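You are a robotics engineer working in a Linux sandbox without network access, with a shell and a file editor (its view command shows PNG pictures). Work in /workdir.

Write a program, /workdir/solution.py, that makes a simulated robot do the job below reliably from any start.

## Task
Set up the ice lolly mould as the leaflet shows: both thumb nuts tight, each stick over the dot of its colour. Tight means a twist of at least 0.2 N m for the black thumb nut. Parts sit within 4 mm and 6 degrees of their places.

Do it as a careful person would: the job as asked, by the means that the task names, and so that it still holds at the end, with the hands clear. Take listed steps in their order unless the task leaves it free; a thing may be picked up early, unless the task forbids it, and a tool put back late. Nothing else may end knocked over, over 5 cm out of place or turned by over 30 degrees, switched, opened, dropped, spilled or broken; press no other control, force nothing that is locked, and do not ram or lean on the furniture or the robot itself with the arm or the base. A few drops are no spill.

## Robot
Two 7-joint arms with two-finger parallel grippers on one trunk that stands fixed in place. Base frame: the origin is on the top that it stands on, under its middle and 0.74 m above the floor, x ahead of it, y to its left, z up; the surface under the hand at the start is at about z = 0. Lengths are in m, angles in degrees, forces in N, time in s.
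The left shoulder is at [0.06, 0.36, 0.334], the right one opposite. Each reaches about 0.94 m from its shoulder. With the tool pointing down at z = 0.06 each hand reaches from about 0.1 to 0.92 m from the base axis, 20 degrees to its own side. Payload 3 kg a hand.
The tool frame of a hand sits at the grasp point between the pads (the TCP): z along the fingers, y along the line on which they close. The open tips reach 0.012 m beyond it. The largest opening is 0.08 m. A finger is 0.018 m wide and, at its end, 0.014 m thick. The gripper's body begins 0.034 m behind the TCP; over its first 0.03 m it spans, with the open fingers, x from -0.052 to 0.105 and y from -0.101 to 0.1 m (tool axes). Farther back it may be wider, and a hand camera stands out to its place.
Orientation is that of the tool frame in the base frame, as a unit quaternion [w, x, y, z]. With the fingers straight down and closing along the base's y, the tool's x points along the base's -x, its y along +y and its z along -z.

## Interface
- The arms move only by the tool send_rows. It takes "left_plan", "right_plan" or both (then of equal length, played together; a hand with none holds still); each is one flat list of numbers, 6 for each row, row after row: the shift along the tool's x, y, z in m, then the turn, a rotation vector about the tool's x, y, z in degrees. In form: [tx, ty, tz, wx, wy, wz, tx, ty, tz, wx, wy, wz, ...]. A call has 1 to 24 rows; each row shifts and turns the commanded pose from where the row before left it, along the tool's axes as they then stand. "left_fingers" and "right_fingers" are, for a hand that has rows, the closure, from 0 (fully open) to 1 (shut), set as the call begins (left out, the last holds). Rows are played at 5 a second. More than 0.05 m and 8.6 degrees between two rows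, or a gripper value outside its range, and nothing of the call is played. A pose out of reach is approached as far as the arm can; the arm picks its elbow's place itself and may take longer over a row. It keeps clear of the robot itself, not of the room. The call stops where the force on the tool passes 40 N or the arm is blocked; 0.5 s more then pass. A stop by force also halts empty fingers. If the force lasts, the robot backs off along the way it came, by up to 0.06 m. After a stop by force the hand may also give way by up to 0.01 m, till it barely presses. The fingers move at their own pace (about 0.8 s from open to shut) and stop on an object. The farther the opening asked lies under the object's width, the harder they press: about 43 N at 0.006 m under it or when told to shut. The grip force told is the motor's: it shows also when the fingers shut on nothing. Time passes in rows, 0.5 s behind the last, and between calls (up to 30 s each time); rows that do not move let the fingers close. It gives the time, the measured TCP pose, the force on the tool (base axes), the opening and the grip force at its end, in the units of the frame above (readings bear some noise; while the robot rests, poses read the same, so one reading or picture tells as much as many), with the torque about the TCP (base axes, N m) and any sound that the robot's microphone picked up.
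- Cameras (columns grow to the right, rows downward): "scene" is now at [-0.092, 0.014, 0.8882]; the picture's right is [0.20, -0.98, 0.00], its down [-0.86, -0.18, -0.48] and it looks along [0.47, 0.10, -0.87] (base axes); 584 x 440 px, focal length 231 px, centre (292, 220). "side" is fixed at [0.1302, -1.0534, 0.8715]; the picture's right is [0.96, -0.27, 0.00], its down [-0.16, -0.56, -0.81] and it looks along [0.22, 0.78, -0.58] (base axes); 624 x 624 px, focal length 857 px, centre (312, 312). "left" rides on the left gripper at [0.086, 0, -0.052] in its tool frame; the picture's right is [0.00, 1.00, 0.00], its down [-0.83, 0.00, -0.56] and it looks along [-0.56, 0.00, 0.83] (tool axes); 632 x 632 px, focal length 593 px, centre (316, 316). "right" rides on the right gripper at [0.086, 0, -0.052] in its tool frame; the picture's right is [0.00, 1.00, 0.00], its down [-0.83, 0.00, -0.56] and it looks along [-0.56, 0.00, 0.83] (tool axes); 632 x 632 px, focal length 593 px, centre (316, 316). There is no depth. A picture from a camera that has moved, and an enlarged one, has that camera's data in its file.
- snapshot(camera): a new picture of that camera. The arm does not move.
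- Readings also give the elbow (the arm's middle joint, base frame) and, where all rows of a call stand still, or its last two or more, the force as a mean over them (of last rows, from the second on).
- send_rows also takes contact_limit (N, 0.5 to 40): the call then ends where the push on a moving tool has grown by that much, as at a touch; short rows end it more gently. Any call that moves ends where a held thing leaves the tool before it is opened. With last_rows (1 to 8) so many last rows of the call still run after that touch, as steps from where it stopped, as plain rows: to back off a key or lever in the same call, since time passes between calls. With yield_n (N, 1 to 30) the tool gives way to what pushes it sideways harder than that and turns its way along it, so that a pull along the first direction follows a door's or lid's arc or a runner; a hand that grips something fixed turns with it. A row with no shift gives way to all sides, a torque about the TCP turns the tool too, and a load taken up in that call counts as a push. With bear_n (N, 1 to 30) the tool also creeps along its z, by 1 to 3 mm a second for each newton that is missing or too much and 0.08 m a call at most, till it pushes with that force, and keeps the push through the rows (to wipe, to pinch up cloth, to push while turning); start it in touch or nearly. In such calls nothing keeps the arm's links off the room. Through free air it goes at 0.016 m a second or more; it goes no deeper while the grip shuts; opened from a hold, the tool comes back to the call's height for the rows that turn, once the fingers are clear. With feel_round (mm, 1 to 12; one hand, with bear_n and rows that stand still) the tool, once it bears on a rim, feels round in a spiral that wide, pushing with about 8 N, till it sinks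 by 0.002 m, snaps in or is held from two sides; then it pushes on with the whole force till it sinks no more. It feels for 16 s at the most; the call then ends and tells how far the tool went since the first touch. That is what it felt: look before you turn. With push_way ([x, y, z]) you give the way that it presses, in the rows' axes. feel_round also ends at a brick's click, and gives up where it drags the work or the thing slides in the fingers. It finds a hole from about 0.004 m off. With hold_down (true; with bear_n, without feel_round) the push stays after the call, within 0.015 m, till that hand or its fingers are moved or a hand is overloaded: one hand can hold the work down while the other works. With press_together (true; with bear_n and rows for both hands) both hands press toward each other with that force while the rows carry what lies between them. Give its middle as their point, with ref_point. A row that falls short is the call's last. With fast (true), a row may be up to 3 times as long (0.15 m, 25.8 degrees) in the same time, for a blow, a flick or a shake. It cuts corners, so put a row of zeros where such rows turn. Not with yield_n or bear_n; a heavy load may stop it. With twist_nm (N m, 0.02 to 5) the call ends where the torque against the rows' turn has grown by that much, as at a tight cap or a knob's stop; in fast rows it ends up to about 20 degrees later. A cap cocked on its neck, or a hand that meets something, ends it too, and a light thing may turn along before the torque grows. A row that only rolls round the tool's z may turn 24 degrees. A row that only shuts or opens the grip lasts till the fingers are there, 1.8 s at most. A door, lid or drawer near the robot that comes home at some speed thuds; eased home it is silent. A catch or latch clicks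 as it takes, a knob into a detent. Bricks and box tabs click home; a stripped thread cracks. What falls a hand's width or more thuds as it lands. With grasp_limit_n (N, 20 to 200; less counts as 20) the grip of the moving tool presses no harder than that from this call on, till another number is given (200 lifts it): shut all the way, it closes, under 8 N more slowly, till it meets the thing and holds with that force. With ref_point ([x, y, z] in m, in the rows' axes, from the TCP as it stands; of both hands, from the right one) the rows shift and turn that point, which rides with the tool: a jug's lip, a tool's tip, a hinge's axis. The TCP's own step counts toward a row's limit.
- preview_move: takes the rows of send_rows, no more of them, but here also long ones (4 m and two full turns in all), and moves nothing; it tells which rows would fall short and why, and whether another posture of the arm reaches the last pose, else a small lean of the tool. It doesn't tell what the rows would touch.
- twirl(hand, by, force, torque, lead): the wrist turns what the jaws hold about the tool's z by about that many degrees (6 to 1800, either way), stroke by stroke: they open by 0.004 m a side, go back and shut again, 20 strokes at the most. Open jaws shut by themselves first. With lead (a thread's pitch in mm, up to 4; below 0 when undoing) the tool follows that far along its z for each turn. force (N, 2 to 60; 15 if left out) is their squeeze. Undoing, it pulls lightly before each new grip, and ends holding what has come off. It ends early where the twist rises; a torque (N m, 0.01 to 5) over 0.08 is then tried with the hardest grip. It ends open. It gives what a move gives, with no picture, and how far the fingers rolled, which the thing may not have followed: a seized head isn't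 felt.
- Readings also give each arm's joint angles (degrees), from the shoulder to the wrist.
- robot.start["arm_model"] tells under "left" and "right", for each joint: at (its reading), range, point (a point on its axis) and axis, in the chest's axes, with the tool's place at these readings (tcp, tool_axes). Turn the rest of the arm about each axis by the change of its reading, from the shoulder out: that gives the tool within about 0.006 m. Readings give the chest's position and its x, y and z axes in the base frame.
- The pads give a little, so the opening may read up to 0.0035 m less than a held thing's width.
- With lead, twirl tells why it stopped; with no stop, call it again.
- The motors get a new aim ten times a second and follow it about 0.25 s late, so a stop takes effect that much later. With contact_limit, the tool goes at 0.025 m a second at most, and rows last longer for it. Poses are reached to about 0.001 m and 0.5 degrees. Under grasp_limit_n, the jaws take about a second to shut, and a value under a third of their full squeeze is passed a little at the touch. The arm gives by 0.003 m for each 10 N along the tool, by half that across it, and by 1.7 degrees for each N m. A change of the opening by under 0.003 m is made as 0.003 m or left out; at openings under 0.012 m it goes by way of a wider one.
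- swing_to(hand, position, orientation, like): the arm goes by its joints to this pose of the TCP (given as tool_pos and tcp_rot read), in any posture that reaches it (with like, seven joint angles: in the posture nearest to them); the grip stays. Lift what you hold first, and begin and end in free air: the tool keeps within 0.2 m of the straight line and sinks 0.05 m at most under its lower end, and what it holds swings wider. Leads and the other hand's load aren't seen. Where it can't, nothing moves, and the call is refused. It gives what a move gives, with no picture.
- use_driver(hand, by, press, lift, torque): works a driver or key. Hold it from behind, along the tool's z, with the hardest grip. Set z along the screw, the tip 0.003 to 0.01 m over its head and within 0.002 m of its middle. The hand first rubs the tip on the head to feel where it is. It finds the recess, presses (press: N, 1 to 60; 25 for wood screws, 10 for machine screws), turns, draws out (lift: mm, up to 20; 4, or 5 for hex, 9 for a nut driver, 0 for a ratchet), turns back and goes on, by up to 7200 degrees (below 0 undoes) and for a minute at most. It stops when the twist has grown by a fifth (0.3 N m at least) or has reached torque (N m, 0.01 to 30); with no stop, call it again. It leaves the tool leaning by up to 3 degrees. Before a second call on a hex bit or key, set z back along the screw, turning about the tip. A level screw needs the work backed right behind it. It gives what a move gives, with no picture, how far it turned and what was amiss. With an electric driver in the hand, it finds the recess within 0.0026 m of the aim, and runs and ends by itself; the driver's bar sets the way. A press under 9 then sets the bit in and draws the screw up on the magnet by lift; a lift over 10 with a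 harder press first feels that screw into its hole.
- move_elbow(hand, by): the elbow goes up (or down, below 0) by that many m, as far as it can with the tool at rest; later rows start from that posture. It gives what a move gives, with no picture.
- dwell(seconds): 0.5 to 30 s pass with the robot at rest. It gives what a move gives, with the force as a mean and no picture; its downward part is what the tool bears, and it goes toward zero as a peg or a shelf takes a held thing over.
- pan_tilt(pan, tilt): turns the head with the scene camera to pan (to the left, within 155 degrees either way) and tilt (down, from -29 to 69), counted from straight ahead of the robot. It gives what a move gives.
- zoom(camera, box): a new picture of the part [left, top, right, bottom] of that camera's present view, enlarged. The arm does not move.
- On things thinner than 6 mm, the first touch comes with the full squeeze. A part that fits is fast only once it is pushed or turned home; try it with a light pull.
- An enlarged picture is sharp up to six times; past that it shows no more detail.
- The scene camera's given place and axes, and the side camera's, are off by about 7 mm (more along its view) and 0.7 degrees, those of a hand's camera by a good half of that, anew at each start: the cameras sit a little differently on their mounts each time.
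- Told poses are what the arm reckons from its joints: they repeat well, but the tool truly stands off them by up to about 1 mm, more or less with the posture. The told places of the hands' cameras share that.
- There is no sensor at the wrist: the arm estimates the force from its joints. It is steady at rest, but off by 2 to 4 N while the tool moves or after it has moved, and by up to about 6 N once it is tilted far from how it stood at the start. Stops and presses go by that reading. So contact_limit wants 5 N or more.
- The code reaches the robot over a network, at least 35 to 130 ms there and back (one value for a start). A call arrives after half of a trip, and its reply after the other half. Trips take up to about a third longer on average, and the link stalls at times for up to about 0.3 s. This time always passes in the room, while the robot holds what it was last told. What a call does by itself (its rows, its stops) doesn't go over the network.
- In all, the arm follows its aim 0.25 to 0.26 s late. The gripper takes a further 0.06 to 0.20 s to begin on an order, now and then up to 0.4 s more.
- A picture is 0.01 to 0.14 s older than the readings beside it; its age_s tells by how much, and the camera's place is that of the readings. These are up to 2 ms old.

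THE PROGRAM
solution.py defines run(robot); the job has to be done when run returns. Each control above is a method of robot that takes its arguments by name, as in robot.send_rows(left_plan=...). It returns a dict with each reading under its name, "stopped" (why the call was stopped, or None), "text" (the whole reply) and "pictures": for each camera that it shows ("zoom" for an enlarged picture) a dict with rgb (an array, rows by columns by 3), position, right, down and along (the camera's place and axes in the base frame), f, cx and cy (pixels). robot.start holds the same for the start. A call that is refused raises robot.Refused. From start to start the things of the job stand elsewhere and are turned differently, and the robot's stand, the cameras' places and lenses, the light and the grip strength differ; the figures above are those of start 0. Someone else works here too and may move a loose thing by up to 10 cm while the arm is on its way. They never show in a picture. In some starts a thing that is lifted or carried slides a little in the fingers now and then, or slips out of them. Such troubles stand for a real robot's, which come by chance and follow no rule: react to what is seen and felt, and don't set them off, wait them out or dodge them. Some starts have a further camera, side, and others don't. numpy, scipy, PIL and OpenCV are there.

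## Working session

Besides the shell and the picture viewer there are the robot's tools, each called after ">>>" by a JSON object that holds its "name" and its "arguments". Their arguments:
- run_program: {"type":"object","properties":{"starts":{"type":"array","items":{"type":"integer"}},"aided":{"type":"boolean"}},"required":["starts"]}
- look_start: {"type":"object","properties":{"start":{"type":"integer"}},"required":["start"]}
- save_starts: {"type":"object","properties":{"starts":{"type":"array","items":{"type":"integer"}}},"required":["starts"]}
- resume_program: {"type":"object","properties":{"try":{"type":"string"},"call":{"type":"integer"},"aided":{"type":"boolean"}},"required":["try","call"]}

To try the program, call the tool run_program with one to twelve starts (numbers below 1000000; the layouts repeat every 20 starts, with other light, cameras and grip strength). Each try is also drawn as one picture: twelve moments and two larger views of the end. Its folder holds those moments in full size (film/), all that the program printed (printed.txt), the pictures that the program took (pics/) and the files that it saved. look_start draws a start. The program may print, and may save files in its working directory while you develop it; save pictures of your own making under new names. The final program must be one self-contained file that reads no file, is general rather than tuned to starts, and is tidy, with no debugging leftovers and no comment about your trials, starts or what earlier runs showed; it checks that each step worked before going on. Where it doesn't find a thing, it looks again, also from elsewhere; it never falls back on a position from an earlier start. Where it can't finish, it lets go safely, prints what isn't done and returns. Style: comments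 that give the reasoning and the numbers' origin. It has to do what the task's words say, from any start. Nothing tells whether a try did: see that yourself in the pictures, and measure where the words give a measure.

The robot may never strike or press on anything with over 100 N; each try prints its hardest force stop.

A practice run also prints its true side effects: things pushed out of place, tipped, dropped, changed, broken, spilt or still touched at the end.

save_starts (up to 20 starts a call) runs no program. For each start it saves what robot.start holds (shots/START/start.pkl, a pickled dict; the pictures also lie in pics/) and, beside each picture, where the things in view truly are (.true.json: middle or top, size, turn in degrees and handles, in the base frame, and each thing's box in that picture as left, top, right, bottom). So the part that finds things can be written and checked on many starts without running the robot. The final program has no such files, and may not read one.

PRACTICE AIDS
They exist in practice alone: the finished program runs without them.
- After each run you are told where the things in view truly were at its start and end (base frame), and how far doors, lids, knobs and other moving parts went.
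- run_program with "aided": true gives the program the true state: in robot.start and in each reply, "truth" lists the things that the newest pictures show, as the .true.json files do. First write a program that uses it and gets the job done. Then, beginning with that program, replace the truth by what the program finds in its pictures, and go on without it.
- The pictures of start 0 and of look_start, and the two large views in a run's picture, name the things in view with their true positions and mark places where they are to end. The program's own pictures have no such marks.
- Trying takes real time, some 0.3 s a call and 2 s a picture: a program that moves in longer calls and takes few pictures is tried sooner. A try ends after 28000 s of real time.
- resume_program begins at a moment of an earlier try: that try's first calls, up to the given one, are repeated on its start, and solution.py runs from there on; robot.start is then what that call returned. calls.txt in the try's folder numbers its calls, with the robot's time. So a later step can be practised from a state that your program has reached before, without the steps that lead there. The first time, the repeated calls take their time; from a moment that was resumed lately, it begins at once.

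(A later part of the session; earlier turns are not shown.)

View /workdir/v/a.png

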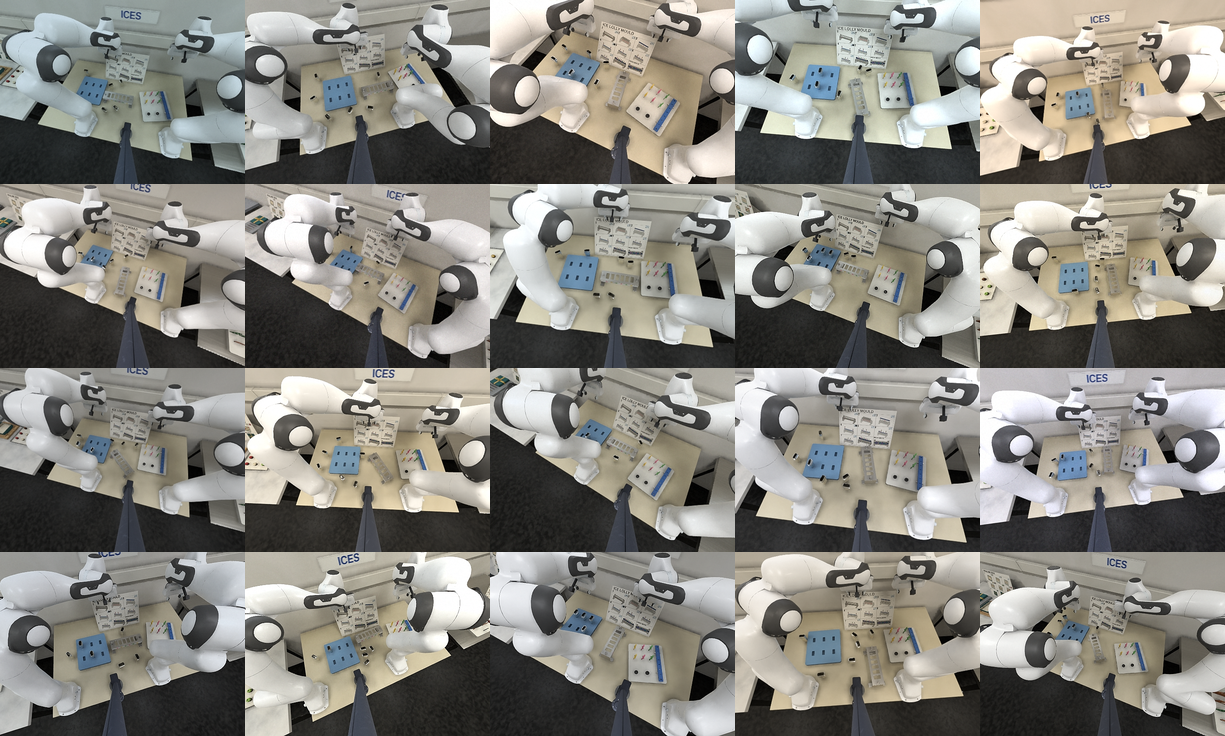

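```bash
cd /workdir && ls && wc -l src/*.py && cat build.sh e1.py dev.py
```

```text
__pycache__
a.txt
b.txt
build.sh
cal7_avg0.npy
cal7_cam0.npy
cal7_cam1.npy
cal7_mix0.npy
cal7_mix1.npy
cal7_tool0.npy
dev.py
devlib.py
e1.py
e2.py
final.py
kin.py
lay.py
lg
ln
m2.py
main.py
meas.py
mont.py
off.py
pics
runs
shots
sol_dev.py
sol_nut.py
sol_stat.py
solution.py
src
start0
t1.py
t2.py
t3.py
t4.py
t4k.py
t5.py
t6.py
tr
tri.py
v
  211 src/p1_parts.py
  278 src/p2_vision.py
  225 src/p3_arm.py
  186 src/p4_plan.py
  269 src/p5_find.py
  274 src/p6_handle.py
  180 src/p7_job.py
 1623 total
#!/bin/bash
# main.py keeps the #DEV lines; final.py has none
cd /workdir; cat src/p*.py > main.py; python3 -m py_compile main.py; grep -v '#DEV' main.py > final.py; python3 -m py_compile final.py
from off import sub
import re
def cut(f,a,b,new):
    s=open(f).read(); i=s.index(a); j=s.index(b,i) if b else len(s); open(f,'w').write(s[:i]+new+s[j:])
P1,P2,P3,P4,P5,P6,P7=[f'src/{n}.py' for n in 'p1_parts p2_vision p3_arm p4_plan p5_find p6_handle p7_job'.split()]
if __name__=='__main__':
  sub(P1,'import itertools\n','import functools\nimport itertools\n')
  sub(P1,'''CUP = Shape("cup", "dark", CUP_SOLIDS, [CUP_MOUTH], outlined=False)
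''','''CUP = Shape("cup", "dark", CUP_SOLIDS, [CUP_MOUTH], outlined=False)
CUP_SIDE = Shape("cup", "any", CUP_SOLIDS)      # as it looks where its mouth doesn't show
''')
  sub(P2,'''            self.keys[name] = KEYS[name](*cv2.split(self.rgb))
''','''            key = KEYS[name](*cv2.split(self.rgb))
            # Against a stick, the differences among all other things must count for nothing.
            self.keys[name] = (key - PURITY[name] / 2 * self.rgb.max(2)).clip(0) if name in COLOURS else key
''')
  sub(P2,'''    def edges(self, shape''','''    def aspect(self, shape, where):
        """The shape as this camera has it: from under 20 degrees a cup's mouth is a sliver."""
        eye = unit(apply(inv(where), self.camera[:3, 3]))
        return CUP_SIDE if shape is CUP and (eye[2] < 0.34 or tilt(where) > 25) else shape

    def edges(self, shape''')
  sub(P2,'''    x = np.zeros(len(slack))
''','''    x = np.zeros(len(slack))
    aspects = [view.aspect(shape, place(x)) for view in views]
''')
  sub(P2,'''[view.edges(shape, where, blockers, floor) for view in views]
        for view, (points, ways) in zip(views, edges):''','''[view.edges(shape, where, blockers, floor) for view, shape in zip(views, aspects)]
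        for view, shape, (points, ways) in zip(views, aspects, edges):''')
  cut(P5,'    def floor(self','    def spot(','')
  sub(P4,'''    def hand_room(''','''    def floor(self, points):
        """The height of the table, or of the board on it, under each point."""
        height = np.zeros(np.shape(points)[:-1])
        for board in self.all(TRAY, HOLDER):
            over = np.abs(apply(inv(board.pose), points)) < board.shape.corners.max(0)
            height = np.where(over[..., 0] & over[..., 1], BOARD_Z, height)
        return height

    def hand_room(''')
  sub(P4,'corners[:, 2].min(), BENCH','(corners[:, 2] - self.floor(corners)).min(), BENCH')
  sub(P4,'''        if any(near(tool, barred, 0.01, 5) for barred in arm.barred for tool in poses):
            return np.inf, None
''','''        if (any(self.hand_room(tool, gap, clutter) < 0.0004 for tool in poses[::-1])
                or any(near(tool, barred, 0.01, 5) for barred in arm.barred for tool in poses)):
            return np.inf, None
''')
  sub(P4,'''        if own < 0 or any(self.hand_room(tool, gap, clutter) < 0.0004 for tool in poses[::-1]):''','''        if own < 0:''')
  sub(P5,'''    if shape is CUP:        # the inside''','''    if view.aspect(shape, where) is CUP_SIDE:       # a mirror has no colour of its own
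        return True
    if shape is CUP:        # the inside''')
  cut(P6,'class Grip:','class Way:','''class Grip:
    """A way to hold a part.  The hand may lean, but only about the line of its pads.

    at: a pose in the part's frame, with y along that line.  The fingers' corners come
    down to its origin, and go past it sideways by no more than past.
    """

    def __init__(self, at, lean, width, cost=0.0, past=1.0):
        c, s = np.cos(np.radians(lean)), np.sin(np.radians(lean))
        aside = np.sign(s) * max(0, 0.012 * abs(s) + 0.009 * abs(c) - past)
        self.tool = at @ pose(aside, 0, 0.012 * c + 0.009 * abs(s)) @ DOWN @ pose(pitch=lean)
        self.at, self.lean, self.width = at, lean, width
        self.cost = cost + abs(lean) / 15


# Close to its own foot an arm reaches the table only with the hand leaning.  A part
# that lies is taken at 40 to 50 degrees, since the hand can then lean back as far to
# stand it up.  The grips beyond 60 degrees serve to lay it down somewhere better.
LEANS = (0, 10, -10, 20, -20, 25, -25, 30, -30, 40, -40, 45, -45, 50, -50, 60, -60)
ACROSS = (70, -70, 90, -90, 110, -110, 130, -130)
GRIPS = {
    # By the band over the flange.  Only the narrow ends are free between seated cups.
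    CUP: [Grip(pose(0, 0, -0.011, yaw), lean, 0.045, 0, 0.011)
          for yaw in (0, 180) for lean in LEANS + ACROSS[:4]]
    + [Grip(pose(0, 0, -0.011, yaw), lean, 0.023, 0.5) for yaw in (90, 270) for lean in LEANS + ACROSS[:4]]
    + [Grip(pose(0, 0, -0.06, yaw), lean, width, 0, 0.007) for lean in ACROSS
       for yaw, width in ((0, 0.0415), (180, 0.0415), (90, 0.0205), (270, 0.0205))],
    # The tips end just short of the underside, which comes to lie on the cups' rims.
    # At the bar's middle the palm would meet the sticks in the tray.
    BAR: [Grip(pose(x, 0, -0.0068, yaw), lean, 0.03, abs(x) / 0.06 + 5 * (abs(x) > 0.06))
          for x in (0, 0.03, -0.03, 0.06, -0.06, 0.1, -0.1) for yaw in (0, 180)
          for lean in (0, 15, -15, 30, -30, 45, -45)],
    NUT: [Grip(pose(0, 0, -0.013, yaw), lean, 0.026, 0, 0.012)
          for yaw in range(0, 360, 15) for lean in LEANS[:-2]],
    # By the handle's faces; lying flat it offers only the edges of handle and blade.
    **dict.fromkeys(STICKS.values(), [
        Grip(pose(0, 0, -0.02, yaw), lean, 0.006, 0, 0.005 if abs(lean) > 35 else 1)
        for yaw in (90, 270) for lean in LEANS + ACROSS] + [
        Grip(pose(0, 0, z, yaw), lean, width, 1, 0.0027) for yaw in (0, 180)
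        for z, width, leans in ((-0.026, 0.013, LEANS[9:] + ACROSS[:6]),
                                (-0.068, 0.0095, ACROSS), (-0.1, 0.0095, ACROSS)) for lean in leans])}
GRIPS = {shape: sorted(grips, key=lambda grip: grip.cost) for shape, grips in GRIPS.items()}


''')
  cut(P6,'    def pickups(','    def see(','''    def pickups(self, thing):
        """A function that gives the way of an arm and a grip to a loose part."""
        clutter = self.clutter(but=[thing])
        return functools.cache(lambda arm, grip: self.way(arm, grip, thing, thing.pose, SPREAD, clutter))

''')
  sub(P6,'''        shape, grasp = arm.held.shape, arm.grasp
''','''        shape, grasp = arm.held.shape, arm.grasp
        if shape in STICKS.values():        # it may have swivelled: find where its colour ends
            def ending(swivel):
                where = view.tool @ pose(pitch=swivel) @ inv(grasp)
                corner = np.copysign(0.00475, apply(inv(where), view.camera[:3, 3])[1]) * (arm.width < 0.008)
                before, beyond = (view.share(apply(where, grid([0], [corner], -shape.depth + way * np.arange(1, 9))),
                                             shape.key) for way in (0.0015, -0.0015))
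                return before - beyond - abs(swivel) / 100

            grasp = grasp @ pose(pitch=-max(np.arange(-20, 20, 0.5), key=ending))
''')
  sub(P6,'''(1000 * (inv(view.tool) @ where @ grasp)[:3, 3]).round(1), rotvec(inv(view.tool) @ where @ grasp)''','''(1000 * (inv(view.tool) @ where @ arm.grasp)[:3, 3]).round(1), rotvec(inv(view.tool) @ where @ arm.grasp)''')
  cut(P7,'        for up in pickups:','    def detour','''        for grip, arm in itertools.product(GRIPS[thing.shape], self.arms):
            up = 2 * grip.cost < best[0] - 0.5 and pickups(arm, grip)
            if up and up.cost + grip.cost < best[0] - 0.5:
                for down in cheapest(self.way(arm, grip, thing, goal, RELEASE, clutter, seat.deep + 0.01)
                                     for goal in seat.goals(thing.shape))[:1]:
                    best = min(best, (up.cost + down.cost, up, down), key=lambda entry: entry[0])
        return best

''')
  sub(P7,'''        finals = cheapest(''','''        pickups = cheapest(pickups(arm, grip) for arm in self.arms for grip in GRIPS[thing.shape])
        finals = cheapest(''')
  cut(P7,'        for way in ways:        # a stroke','        if not ways:','''        for way in ways:        # a stroke rolls the hand on by up to half a turn
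            strokes = [nut.pose @ way.grip.tool @ pose(yaw=roll) for roll in range(0, 181, 15)]
            way.cost += sum(min(10, self.reach(way.arm, strokes[:count], 0.04, clutter)[0])
                            for count in (7, 10, 13))
''')
  sub(P7,'''        # From the lead-in to the bar it is 8 mm, or 6.4 turns.
        for degrees in (1800, 900):
            reply = arm.call("twirl", hand=arm.side, by=degrees,''','''        # From the lead-in to the bar it is 8 mm, or 6.4 turns; a call lasts for two or three.
        for _ in range(5):
            reply = arm.call("twirl", hand=arm.side, by=1800,''')
"""dev harness: logging proxy round the robot"""
import pickle,time,numpy as np,builtins
_L=None
def log(*a):
    if _L: print(*a,file=_L,flush=True)
def fmt(T): return '(%.1f %.1f %.1f y%.1f t%.1f)'%(*(T[:3,3]*1000),np.degrees(np.arctan2(T[1,0],T[0,0])),np.degrees(np.arccos(np.clip(T[2,2],-1,1))))
class Proxy:
    def __init__(s,robot):
        s._r=robot; s.start=robot.start; s.Refused=robot.Refused; s._n=0; s._L=open('log.txt','w'); s._last=dict(robot.start); s._t=time.time()
        global _L; _L=s._L
        s._last.pop('pictures',None); s.truth=robot.start.get('truth'); s.tag=''
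        pickle.dump(s._last,open('start.pkl','wb'))
    def log(s,*a): print(*a,file=s._L,flush=True)
    def __getattr__(s,name):
        f=getattr(s._r,name)
        def g(**kw):
            try: r=f(**kw)
            except s.Refused as e:
                s.log('   REFUSED',name,e,{k:np.round(v,3).tolist() for k,v in kw.items() if k in('position','like')}); raise
            s._n+=1
            if r.get('truth'): s.truth=r['truth']
            if name in('snapshot','zoom'):
                pickle.dump(dict(pictures=r['pictures'],truth=r.get('truth'),read=s._last,hand=kw['camera']),open(f'snap{s._n:04d}_{s.tag}.pkl','wb'))
                s.log(f'  #{s._n} {name} {kw}')
            elif name=='preview_move':
                if 'short' in r['text']: s.log(f'  #{s._n} preview',r['text'])
            else:
                s._last={k:v for k,v in r.items() if k not in('pictures','truth')}
                h=kw.get('hand') or ('left' if 'left_plan' in kw else 'right')
                ex=[l for l in r['text'].split('\n') if not l.startswith(('left_','right_','left joints','right joints','chest','head','time','stops so'))]
                k={a.split('_',1)[-1] if 'fing' in a else a:(round(b,3) if isinstance(b,float) else b) for a,b in kw.items() if not isinstance(b,list) and a!='hand'}
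                s.log(f"  #{s._n} {r['time']} ({time.time()-s._t:.0f}) {name} {h[0]} {k or ''} p{r[h+'_tool_pos']} F{r[h+'_force']} g{r[h+'_finger_gap']}/{r[h+'_finger_force']} q{[round(a) for a in r[h+'_joint angles']]}",*(['!!']+ex if ex else []))
            return r
        return g
def save(b):
    r=b.robot
    if not hasattr(r,'_n'): return
    pickle.dump(dict(things=[(t.shape.name,t.pose,t.seat) for t in b.things],mounts=[a.mount for a in b.arms],aims=[a.aim for a in b.arms],dots=b.dots,ends=b.ends),open(f'state{r._n:04d}.pkl','wb'))
def restore(b,f):
    import main as m
    s=pickle.load(open(f,'rb')); S={x.name:x for x in [m.FRAME,m.TRAY,m.HOLDER,m.LEAFLET,*m.COUNTS]}; b.things=[]
    for n,p,seat in s['things']:
        t=m.Thing(S[n],p); t.seat=seat; b.things.append(t)
    b.frame=b.all(m.FRAME)[0]; b.dots,b.ends=s['dots'],s['ends']
    for a,x,y in zip(b.arms,s['mounts'],s['aims']): a.mount,a.aim=x,y
```

```bash
cd /workdir && cat src/p0*.py src/p1*.py src/p2*.py
```

```text
"""Set up the ice lolly mould: cups, guide bar, thumb nuts, then the sticks.

There is no depth picture, so every thing is located by fitting the edges of its
known shape to the pictures.  The fits are under a millimetre wide, less than the
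error of the arm and of the cameras' mounts; a part is therefore measured in the
hand, in the same picture as the place where it goes, before it is lowered.
Lengths are in m, angles in degrees, poses are 4 x 4 matrices in the base frame.
"""
import functools
import itertools

import cv2
import numpy as np
from numpy.linalg import inv, norm
from scipy.optimize import linear_sum_assignment
from scipy.spatial.distance import cdist
from scipy.spatial.transform import Rotation
from dev import log, fmt, save  #DEV


# ---------------------------------------------------------------- geometry

def turn(axis, degrees):
    """Rotation matrices about axis 0, 1 or 2, one for each angle given."""
    a = np.radians(np.asarray(degrees, float))
    i, j = (axis + 1) % 3, (axis + 2) % 3
    R = np.zeros(a.shape + (3, 3))
    R[..., axis, axis] = 1
    R[..., i, i] = R[..., j, j] = np.cos(a)
    R[..., j, i], R[..., i, j] = np.sin(a), -np.sin(a)
    return R


def rigid(R, p):
    T = np.eye(4)
    T[:3, :3], T[:3, 3] = R, p
    return T


def pose(x=0.0, y=0.0, z=0.0, yaw=0.0, pitch=0.0, roll=0.0):
    return rigid(turn(2, yaw) @ turn(1, pitch) @ turn(0, roll), (x, y, z))


def nudge(six):
    """The pose for a shift and a rotation vector."""
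    return rigid(Rotation.from_rotvec(six[3:], degrees=True).as_matrix(), six[:3])


def rotvec(T):
    return Rotation.from_matrix(T[:3, :3]).as_rotvec(degrees=True)


def raised(T, dz):
    return pose(z=dz) @ T


def apply(T, points):
    return np.asarray(points) @ T[:3, :3].T + T[:3, 3]


def apart(A, B):
    """Distance and angle between two poses."""
    return norm(A[:3, 3] - B[:3, 3]), norm(rotvec(inv(A) @ B))


def near(A, B, distance, angle):
    d, a = apart(A, B)
    return d <= distance and a <= angle


def tilt(T):
    return np.degrees(np.arccos(np.clip(T[2, 2], -1, 1)))


def heading(T):
    return np.degrees(np.arctan2(T[1, 0], T[0, 0]))


def level(T, z):
    """The same pose set upright at a height."""
    return pose(T[0, 3], T[1, 3], z, heading(T))


def grid(*axes):
    return np.stack(np.meshgrid(*axes, indexing="ij"), -1).reshape(-1, len(axes))


def unit(v):
    return v / (norm(v, axis=-1, keepdims=True) + 1e-12)


def ring(hx, hy, corner, z, x=0.0, y=0.0):
    """A level rectangle with round corners, anticlockwise; hx and hy are half sizes."""
    points = []
    for quarter, (sx, sy) in enumerate([(1, 1), (-1, 1), (-1, -1), (1, -1)]):
        for a in np.radians(90 * quarter + np.linspace(0, 90, 6)):
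            points.append((x + sx * (hx - corner) + corner * np.cos(a),
                           y + sy * (hy - corner) + corner * np.sin(a), z))
    return np.array(points)


def prism(hx, hy, corner, bottom, top, x=0.0, y=0.0, bevel=0.0):
    """The corners of an upright convex solid."""
    levels = [(0, bottom + bevel), (0, top - bevel)]
    if bevel:
        levels += [(bevel, bottom), (bevel, top)]
    return np.vstack([ring(hx - less, hy - less, max(corner - less, 0), z, x, y)
                      for less, z in levels])


def along(loop, spacing):
    """Evenly spaced points on a closed polygon, and its direction at each."""
    steps = np.roll(loop, -1, 0) - loop
    ends = np.cumsum(norm(steps, axis=1))
    count = max(12, int(ends[-1] / spacing))
    at = (np.arange(count) + 0.5) / count * ends[-1]
    side = np.searchsorted(ends, at)
    way = unit(steps[side])
    return loop[side] + steps[side] - way * (ends[side] - at)[:, None], way


def skin(solid, spacing):
    """Points all over the box around a solid, for the checks of clearance."""
    low, high = solid.min(0), solid.max(0)
    p = grid(*(np.linspace(a, b, int(np.ceil((b - a) / spacing)) + 1) for a, b in zip(low, high)))
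    return p[(np.isclose(p, low) | np.isclose(p, high)).any(1)]


# ---------------------------------------------------------------- the things
# All sizes are those of the product, measured in calibrated close pictures.

class Shape:
    """A kind of thing.

    key: the picture channel (see View.key) in which it stands out.
    solids: convex pieces; with outlined, their silhouette counts as an edge.
    rims: further edges, on faces that look up.  Seen from above, a rim has the
    high side of the key on its left, so holes run clockwise.
    """

    def __init__(self, name, key, solids, rims=(), outlined=True, spacing=0.008):
        self.name, self.key, self.solids = name, key, solids
        self.rims, self.outlined = rims, outlined
        self.corners = np.vstack(solids)
        self.box = np.array([self.corners.min(0), self.corners.max(0)])
        self.skin = np.vstack([skin(solid, spacing) for solid in solids])
        self.depth = -self.box[0, 2]        # from the origin down to its foot


class Thing:
    def __init__(self, shape, where):
        self.shape, self.pose = shape, where
        self.seat = None        # index of its pocket, stud or slot, once it is there

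    def solids(self):
        return [apply(self.pose, solid) for solid in self.shape.solids]


PLACES = 0.036 * (np.arange(6) - 2.5)       # pockets, slots and dots along the frame
STUDS = (-0.126, 0.126)
DECK_Z, RIM_Z, BAR_Z, STUD_Z = 0.075, 0.091, 0.099, 0.111      # tops, over the table
DOT_Y, DOT_Z = 0.040, 0.060
BOARD_Z = 0.020                             # thickness of the tray and the cup holder
COLOURS = ("pink", "yellow", "green")       # in the leaflet's order, steps 5 to 7

# Origin on the table under its middle, x along its length.
FRAME = Shape(
    "frame", "any",
    [prism(0.14, 0.04, 0, 0, DECK_Z)]
    + [prism(0.009, 0.009, 0.009, DECK_Z, RIM_Z, x) for x in STUDS]
    + [prism(0.004, 0.004, 0.004, RIM_Z, STUD_Z, x) for x in STUDS]
    + [prism(0.016, 0.06, 0, 0, 0.005, x) for x in (-0.124, 0.124)],
    [ring(0.1399, 0.0399, 0, DECK_Z)]
    + [ring(0.0124, 0.0233, 0.004, DECK_Z, x)[::-1] for x in PLACES],
    outlined=False, spacing=0.01)

# The parts have their origin in the middle of their top.
CUP_SOLIDS = [prism(0.0115, 0.0225, 0.008, -0.013, 0),
              prism(0.0145, 0.0255, 0.009, -0.016, -0.013),
              np.vstack([ring(0.0115, 0.0225, 0.008, -0.016), ring(0.008, 0.018, 0.006, -0.082)])]
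CUP_MOUTH = ring(0.0106, 0.0219, 0.007, 0)
CUP = Shape("cup", "dark", CUP_SOLIDS, [CUP_MOUTH], outlined=False)
CUP_SIDE = Shape("cup", "any", CUP_SOLIDS)      # as it looks where its mouth doesn't show
BAR = Shape(
    "guide bar", "blue", [prism(0.14, 0.015, 0.004, -0.008, 0)],
    [ring(0.002, 0.0056, 0, 0, x)[::-1] for x in PLACES]
    + [ring(0.0045, 0.0045, 0.0045, 0, x)[::-1] for x in STUDS])
NUT = Shape("thumb nut", "dark", [prism(0.0134, 0.0134, 0.0134, -0.0104, 0),
                                  prism(0.007, 0.007, 0.007, -0.015, -0.0104)])
HANDLE = 0.041              # from a stick's top to the underside of its collar
STICKS = {colour: Shape(colour + " stick", colour,
                        [prism(0.00295, 0.00645, 0.0026, -0.040, 0, bevel=0.0012),
                         prism(0.00533, 0.0118, 0.0012, -HANDLE, -0.038, bevel=0.0006),
                         prism(0.0012, 0.00475, 0.0005, -0.102, -0.040)])
          for colour in COLOURS}

COUNTS = {CUP: 6, BAR: 1, NUT: 2, **{stick: 2 for stick in STICKS.values()}}

TRAY = Shape("tray", "any", [prism(0.135, 0.15, 0.012, -BOARD_Z, 0)],
             [ring(0.135, 0.15, 0.012, 0)], outlined=False, spacing=0.012)
TRAY_SLOTS = list(itertools.product((-0.095, -0.035, 0.025), (0.02, 0.10)))
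HOLDER = Shape("cup holder", "blue", [prism(0.135, 0.15, 0.012, -BOARD_Z, 0)], spacing=0.012)

# A board that leans back, as a stair of thin slabs; origin under its front edge.
LEAFLET = Shape(
    "leaflet", "any",
    [np.array([(x, y, z) for y in (-0.21, 0.21) for z in (0.265 * t, 0.265 * (t + 0.1))
               for x in (z * 0.193 / 0.265, 0.2)]) for t in np.arange(10) / 10],
    outlined=False, spacing=0.03)


# ---------------------------------------------------------------- seeing

# Each key is high on its own colour and about zero or less on grey and on the others.
KEYS = {"dark": lambda r, g, b: -(r + g + b) / 3,
        "pink": lambda r, g, b: r - g,
        "yellow": lambda r, g, b: np.minimum(r, g) - b,
        "green": lambda r, g, b: g - np.maximum(r, b),
        "blue": lambda r, g, b: b - r}
# The share of a pixel's brightness that the key reaches on that colour, taken half
# way between the part itself and the beige table under a colour cast.
PURITY = {"pink": 0.38, "yellow": 0.33, "green": 0.2, "blue": 0.25}
# A step of the key (of 255) that is surely an edge and not grain.  Bare steel on
# the table ("any": all three colours, either way round) is the faintest.
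STEP = {"any": 8, "dark": 20, "pink": 15, "yellow": 15, "green": 10, "blue": 10}


def pick(image, uv):
    """Bilinear samples of an image at a 2-d array of pixel positions."""
    uv = uv.astype(np.float32)
    values = cv2.remap(image, uv[..., 0], uv[..., 1], cv2.INTER_LINEAR,
                       borderMode=cv2.BORDER_REPLICATE)
    return values.reshape(uv.shape[:2] + (-1,))


def within(uv, polygon, margin=0.0):
    """Which pixels lie in an anticlockwise convex polygon grown by the margin."""
    way = unit(np.roll(polygon, -1, 0) - polygon)
    inward = way[:, ::-1] * (1, -1)
    return (uv @ inward.T - (polygon * inward).sum(1) >= -margin).all(-1)


class View:
    """A picture, with the camera's pose; for a hand camera also the hand's state."""

    def __init__(self, picture, arm=None):
        self.rgb = cv2.GaussianBlur(np.asarray(picture["rgb"], np.float32), (0, 0), 0.7)
        self.f = picture["f"]
        self.centre = np.array([picture["cx"], picture["cy"]]) - 0.5     # to array indices
        self.size = np.array(self.rgb.shape[1::-1])
        axes = np.stack([picture["right"], picture["down"], picture["along"]], 1)
        self.told = rigid(Rotation.from_matrix(axes).as_matrix(), picture["position"])
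        self.arm, self.keys, self.fingers = arm, {"any": self.rgb}, []
        self.held, self.load = None, []
        if arm:
            # The picture's axes have a digit more than the tool's quaternion.
            self.tool = rigid((self.told @ inv(MOUNT))[:3, :3], arm.tool[:3, 3])
            self.fingers = [apply(self.tool, solid) for solid in finger_solids(arm.gap)]
            if arm.held:
                arm.held.pose = self.tool @ inv(arm.grasp)
                self.held, self.load = arm.held.shape, arm.held.solids()

    @property
    def camera(self):
        return self.tool @ self.arm.mount if self.arm else self.told

    def key(self, name):
        if name not in self.keys:
            key = KEYS[name](*cv2.split(self.rgb))
            # Against a stick, the differences among all other things must count for nothing.
            self.keys[name] = (key - PURITY[name] / 2 * self.rgb.max(2)).clip(0) if name in COLOURS else key
        return self.keys[name]

    def project(self, points):
        c = apply(inv(self.camera), points)
        return self.centre + self.f * c[..., :2] / np.maximum(c[..., 2:], 0.005)

    def shows(self, uv):
        return ((uv > 3) & (uv < self.size - 4)).all(-1)

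    def hull(self, points):
        """Indices of the points on the silhouette, anticlockwise as seen."""
        rays = apply(inv(self.camera), points)
        ahead = unit(unit(rays).mean(0))       # a plane that has them all in front
        right = unit(np.cross((0, 1, 0), ahead))
        flat = rays @ np.stack([right, np.cross(ahead, right)], 1) / (rays @ ahead)[:, None]
        return cv2.convexHull(flat.astype(np.float32), clockwise=True, returnPoints=False)[:, 0]

    def covered(self, points, solids, margin):
        """Which points are in line with one of the solids, grown by margin pixels."""
        eye = self.camera[:3, 3]
        rays = unit(points - eye)
        hit = np.zeros(points.shape[:-1], bool)
        for solid in solids:
            cone = solid[self.hull(solid)] - eye
            walls = unit(np.cross(np.roll(cone, -1, 0), cone))
            hit |= (rays @ walls.T > -margin / self.f).all(-1)
        return hit

    def colours(self, points):
        """The colours at those of the points that the picture shows."""
        uv = self.project(points)
        seen = self.shows(uv) & ~self.covered(points, self.fingers, 3)
        return pick(self.rgb, uv[None])[0][seen]

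    def share(self, points, colour):
        """The share of all the points that are seen to have this colour."""
        rgb = self.colours(points)
        return np.sum(KEYS[colour](*rgb.T) > PURITY[colour] * (rgb.max(1) + 10)) / len(points)

    def aspect(self, shape, where):
        """The shape as this camera has it: from under 20 degrees a cup's mouth is a sliver."""
        eye = unit(apply(inv(where), self.camera[:3, 3]))
        return CUP_SIDE if shape is CUP and (eye[2] < 0.34 or tilt(where) > 25) else shape

    def edges(self, shape, where, blockers=(), floor=-1):
        """Points (in the thing's own frame) and directions of the edges on show."""
        eye = apply(inv(where), self.camera[:3, 3])
        spacing = 5 * norm(eye) / self.f        # about five pixels
        found = [along(rim, spacing) for rim in shape.rims if eye[2] > rim[0, 2]]
        solids = [apply(where, solid) for solid in shape.solids] if shape.outlined else []
        for i, solid in enumerate(solids):
            points, ways = along(shape.solids[i][self.hull(solid)], spacing)
            free = ~self.covered(apply(where, points), solids[:i] + solids[i + 1:], 2)
            found.append((points[free], ways[free]))
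        if not found:
            return np.zeros((2, 0, 3))
        points, ways = map(np.vstack, zip(*found))
        world = apply(where, points)
        blockers = [*self.fingers, *blockers, *(self.load if shape is not self.held else [])]
        seen = self.shows(self.project(world)) & ~self.covered(world, blockers, 4)
        seen &= world[:, 2] > floor
        return points[seen], ways[seen]

    def normals(self, where, points, ways):
        """Pixel positions of edge points, and the directions to their high side."""
        uv = self.project(apply(where, points))
        way = unit(self.project(apply(where, points + 1e-4 * ways)) - uv)
        return uv, way[:, ::-1] * (1, -1)

    def steps(self, key, uv, normals, reach):
        """The key's step over two pixels, at each half pixel across each edge."""
        at = np.arange(-reach - 1.5, reach + 1.6, 0.5)
        profile = pick(self.key(key), uv[:, None] + normals[:, None] * at[:, None])
        step = profile[:, 4:] - profile[:, :-4]
        return at[2:-2], norm(step, axis=2) if key == "any" else step[..., 0]

    def snap(self, key, uv, normals, reach):
        """How far across each edge the picture has it, and whether it has one."""
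        at, step = self.steps(key, uv, normals, reach)
        before, here, after = step[:, :-2], step[:, 1:-1], step[:, 2:]
        peaks = (here >= before) & (here > after) & (here > STEP[key])
        # Nearness counts for more than strength: highlights run beside many edges.
        merit = peaks * np.sqrt(np.abs(here)) * np.exp(-(at[1:-1] / reach) ** 2)
        best = np.arange(len(uv)), merit.argmax(1)
        a, b, c = before[best], here[best], after[best]
        return at[1:-1][best[1]] + 0.25 * (a - c) / np.minimum(a - 2 * b + c, -1e-3), peaks[best]

    def slide(self, key, uv, normals, reach):
        """The shift of all the edges together that lays most of them on edges."""
        at, step = self.steps(key, uv, normals, 1.5 * reach)
        strength = np.tanh(step / (2 * STEP[key])).clip(0).astype(np.float32)
        strength = cv2.blur(cv2.dilate(strength, np.ones((1, 5))), (5, 1))
        span = np.linspace(-reach, reach, 2 * int(min(reach, 20)) + 1)
        shifts = grid(span, span)
        index = np.rint((shifts @ normals.T - at[0]) * 2).astype(int)
        merit = strength[np.arange(len(uv)), index].mean(1)
        return shifts[np.argmax(merit - 0.05 * norm(shifts, axis=1) / reach)]


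def settle(shape, views, place, slack, reach, blockers=(), floor=-1):
    """Find the numbers for which place(numbers) lays the shape's edges on the pictures'.

    slack is how far each number may be expected to stray from zero, reach how many
    pixels the edges may be off.  Also returns the share of the edges that were found.
    """
    slack = np.asarray(slack, float)
    x = np.zeros(len(slack))
    aspects = [view.aspect(shape, place(x)) for view in views]
    for stage, span in enumerate((8, 6, 4, 3, 2, 2)):
        where, marks, wanted = place(x * slack), [], 0
        if stage in (0, 2):
            edges = [view.edges(shape, where, blockers, floor) for view, shape in zip(views, aspects)]
        for view, shape, (points, ways) in zip(views, aspects, edges):
            if len(points) < 8:
                continue
            uv, normals = view.normals(where, points, ways)
            if stage == 0:
                uv = uv + view.slide(shape.key, uv, normals, reach)
            across, seen = view.snap(shape.key, uv, normals, span)
            marks.append((view, points[seen], normals[seen], ((uv * normals).sum(1) + across)[seen]))
            wanted += len(points)
        if sum(len(mark[1]) for mark in marks) < 8:
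            return place(0 * slack), 0.0

        def misses(x):
            where = place(x * slack)
            return np.concatenate([(view.project(apply(where, points)) * normals).sum(1) - aim
                                   for view, points, normals, aim in marks])

        for _ in range(3):
            miss = misses(x)
            J = np.stack([(misses(x + 1e-3 * e) - miss) / 1e-3 for e in np.eye(len(x))], 1)
            # Stray edges are weighted down.  Neighbouring points err alike, so a
            # picture counts as 100 readings of one pixel's error at the most.
            weight = min(1, 100 * len(marks) / len(miss)) / (1 + (3 * miss / span) ** 2)
            x -= np.linalg.solve(J.T * weight @ J + np.eye(len(x)), J.T * weight @ miss + x)
    return place(x * slack), np.sum(np.abs(misses(x)) < 1.5) / wanted


def fit(shape, guess, views, slack, reach=15, blockers=(), floor=-1):
    """The pose near the guess that fits the views; slack is along the thing's own axes."""
    return settle(shape, views, lambda six: guess @ nudge(six), slack, reach, blockers, floor)


def scan(view, shape, rest, yaws, count, blockers=(), around=None):
    """Search a picture for a thing that rests in the pose rest, shifted and turned.

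    The picture is redrawn as a map at the thing's height, where its edges keep
    their size.  around: (x, y, half width) of the part to search, else the bench.
    Returns up to count poses, the likeliest first.
    """
    loops = [apply(rest, rim) for rim in shape.rims if rest[2, 2] > 0.5]
    hulls = [apply(rest, solid) for solid in shape.solids if shape.outlined]
    hulls = [h[cv2.convexHull(h[:, :2].astype(np.float32), returnPoints=False)[:, 0]] for h in hulls]
    extent = norm(np.vstack(loops + hulls)[:, :2], axis=1).max()
    cell = 0.001 if extent < 0.12 else 0.002
    marks = [along(loop, 3 * cell) for loop in loops]
    for i, hull in enumerate(hulls):
        points, ways = along(hull, 4 * cell)
        free = np.ones(len(points), bool)
        for other in hulls[:i] + hulls[i + 1:]:
            free &= ~within(points[:, :2], other[::-1, :2])
        marks.append((points[free], ways[free]))
    points, ways = map(np.vstack, zip(*marks))
    height = points[:, 2].mean()

    low, high = np.array(BENCH)
    eye = view.camera[:3, 3]
    corners = (np.array([(0, 0), (0, 1), (1, 0), (1, 1)]) * view.size - view.centre) / view.f
    rays = np.c_[corners, np.ones(4)] @ view.camera[:3, :3].T
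    if (rays[:, 2] < 0).all():
        foot = eye[:2] + rays[:, :2] * (height - eye[2]) / rays[:, 2:]
        low, high = np.maximum(low, foot.min(0)), np.minimum(high, foot.max(0))
    if around is not None:
        low = np.maximum(low, np.array(around[:2]) - around[2])
        high = np.minimum(high, np.array(around[:2]) + around[2])
    nx, ny = ((high - low) / cell).astype(int)
    if min(nx, ny) < 1:
        return []
    pad = int(extent / cell) + 2
    gx, gy = np.meshgrid(np.arange(-pad, nx + pad), np.arange(-pad, ny + pad), indexing="ij")
    uv = view.project(np.stack([low[0] + cell * gx, low[1] + cell * gy, height + 0 * gx], -1))
    valid = np.zeros(view.size[::-1], np.float32)
    valid[3:-3, 3:-3] = 1
    for solid in [*view.fingers, *blockers]:
        if apply(inv(view.camera), solid)[:, 2].min() > 0.01:
            cv2.fillConvexPoly(valid, view.project(solid[view.hull(solid)]).astype(np.int32), 0)
    valid = pick(valid, uv)[..., 0] > 0.99

    # One map of edge strength for each of 16 directions.  An edge that runs the
    # wrong way counts against a match, so that print and clutter score nothing.
    slopes = np.stack(np.gradient(pick(view.key(shape.key), uv), axis=(0, 1)), -1)
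    steepest = norm(slopes, axis=-1).argmax(-1)[..., None, None]
    slope = np.take_along_axis(slopes, steepest, 2)[:, :, 0]
    strength, facing = np.tanh(1.5 * norm(slope, axis=-1) / STEP[shape.key]) * valid, unit(slope)
    maps = []
    for a in np.arange(16) * np.pi / 8:
        c = facing @ np.float32([np.cos(a), np.sin(a)])
        c = np.abs(c) if shape.key == "any" else c.clip(0)
        maps.append(cv2.blur(cv2.dilate(strength * (1.3 * c ** 4 - 0.3), np.ones((2, 2))), (2, 2),
                             anchor=(0, 0)))
    best, best_yaw = np.zeros((2, nx, ny), np.float32)
    for yaw in yaws:
        cells = np.rint(points @ turn(2, yaw)[:2].T / cell).astype(int) + pad
        inward = np.degrees(np.arctan2(ways[:, 1], ways[:, 0])) + 90 + yaw
        total = np.zeros((nx, ny), np.float32)
        for (i, j), k in zip(cells, np.rint(inward / 22.5).astype(int) % 16):
            total += maps[k][i:i + nx, j:j + ny]
        best_yaw[total > best] = yaw
        best = np.maximum(best, total)
    found = []
    while len(found) < count and best.max() > 0.25 * len(points):
        i, j = np.unravel_index(best.argmax(), best.shape)
        found.append(pose(low[0] + cell * i, low[1] + cell * j, 0, best_yaw[i, j]) @ rest)
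        cv2.circle(best, (int(j), int(i)), int(0.018 / cell), 0, -1)
    return found

cat: 'src/p0*.py': No such file or directory
```

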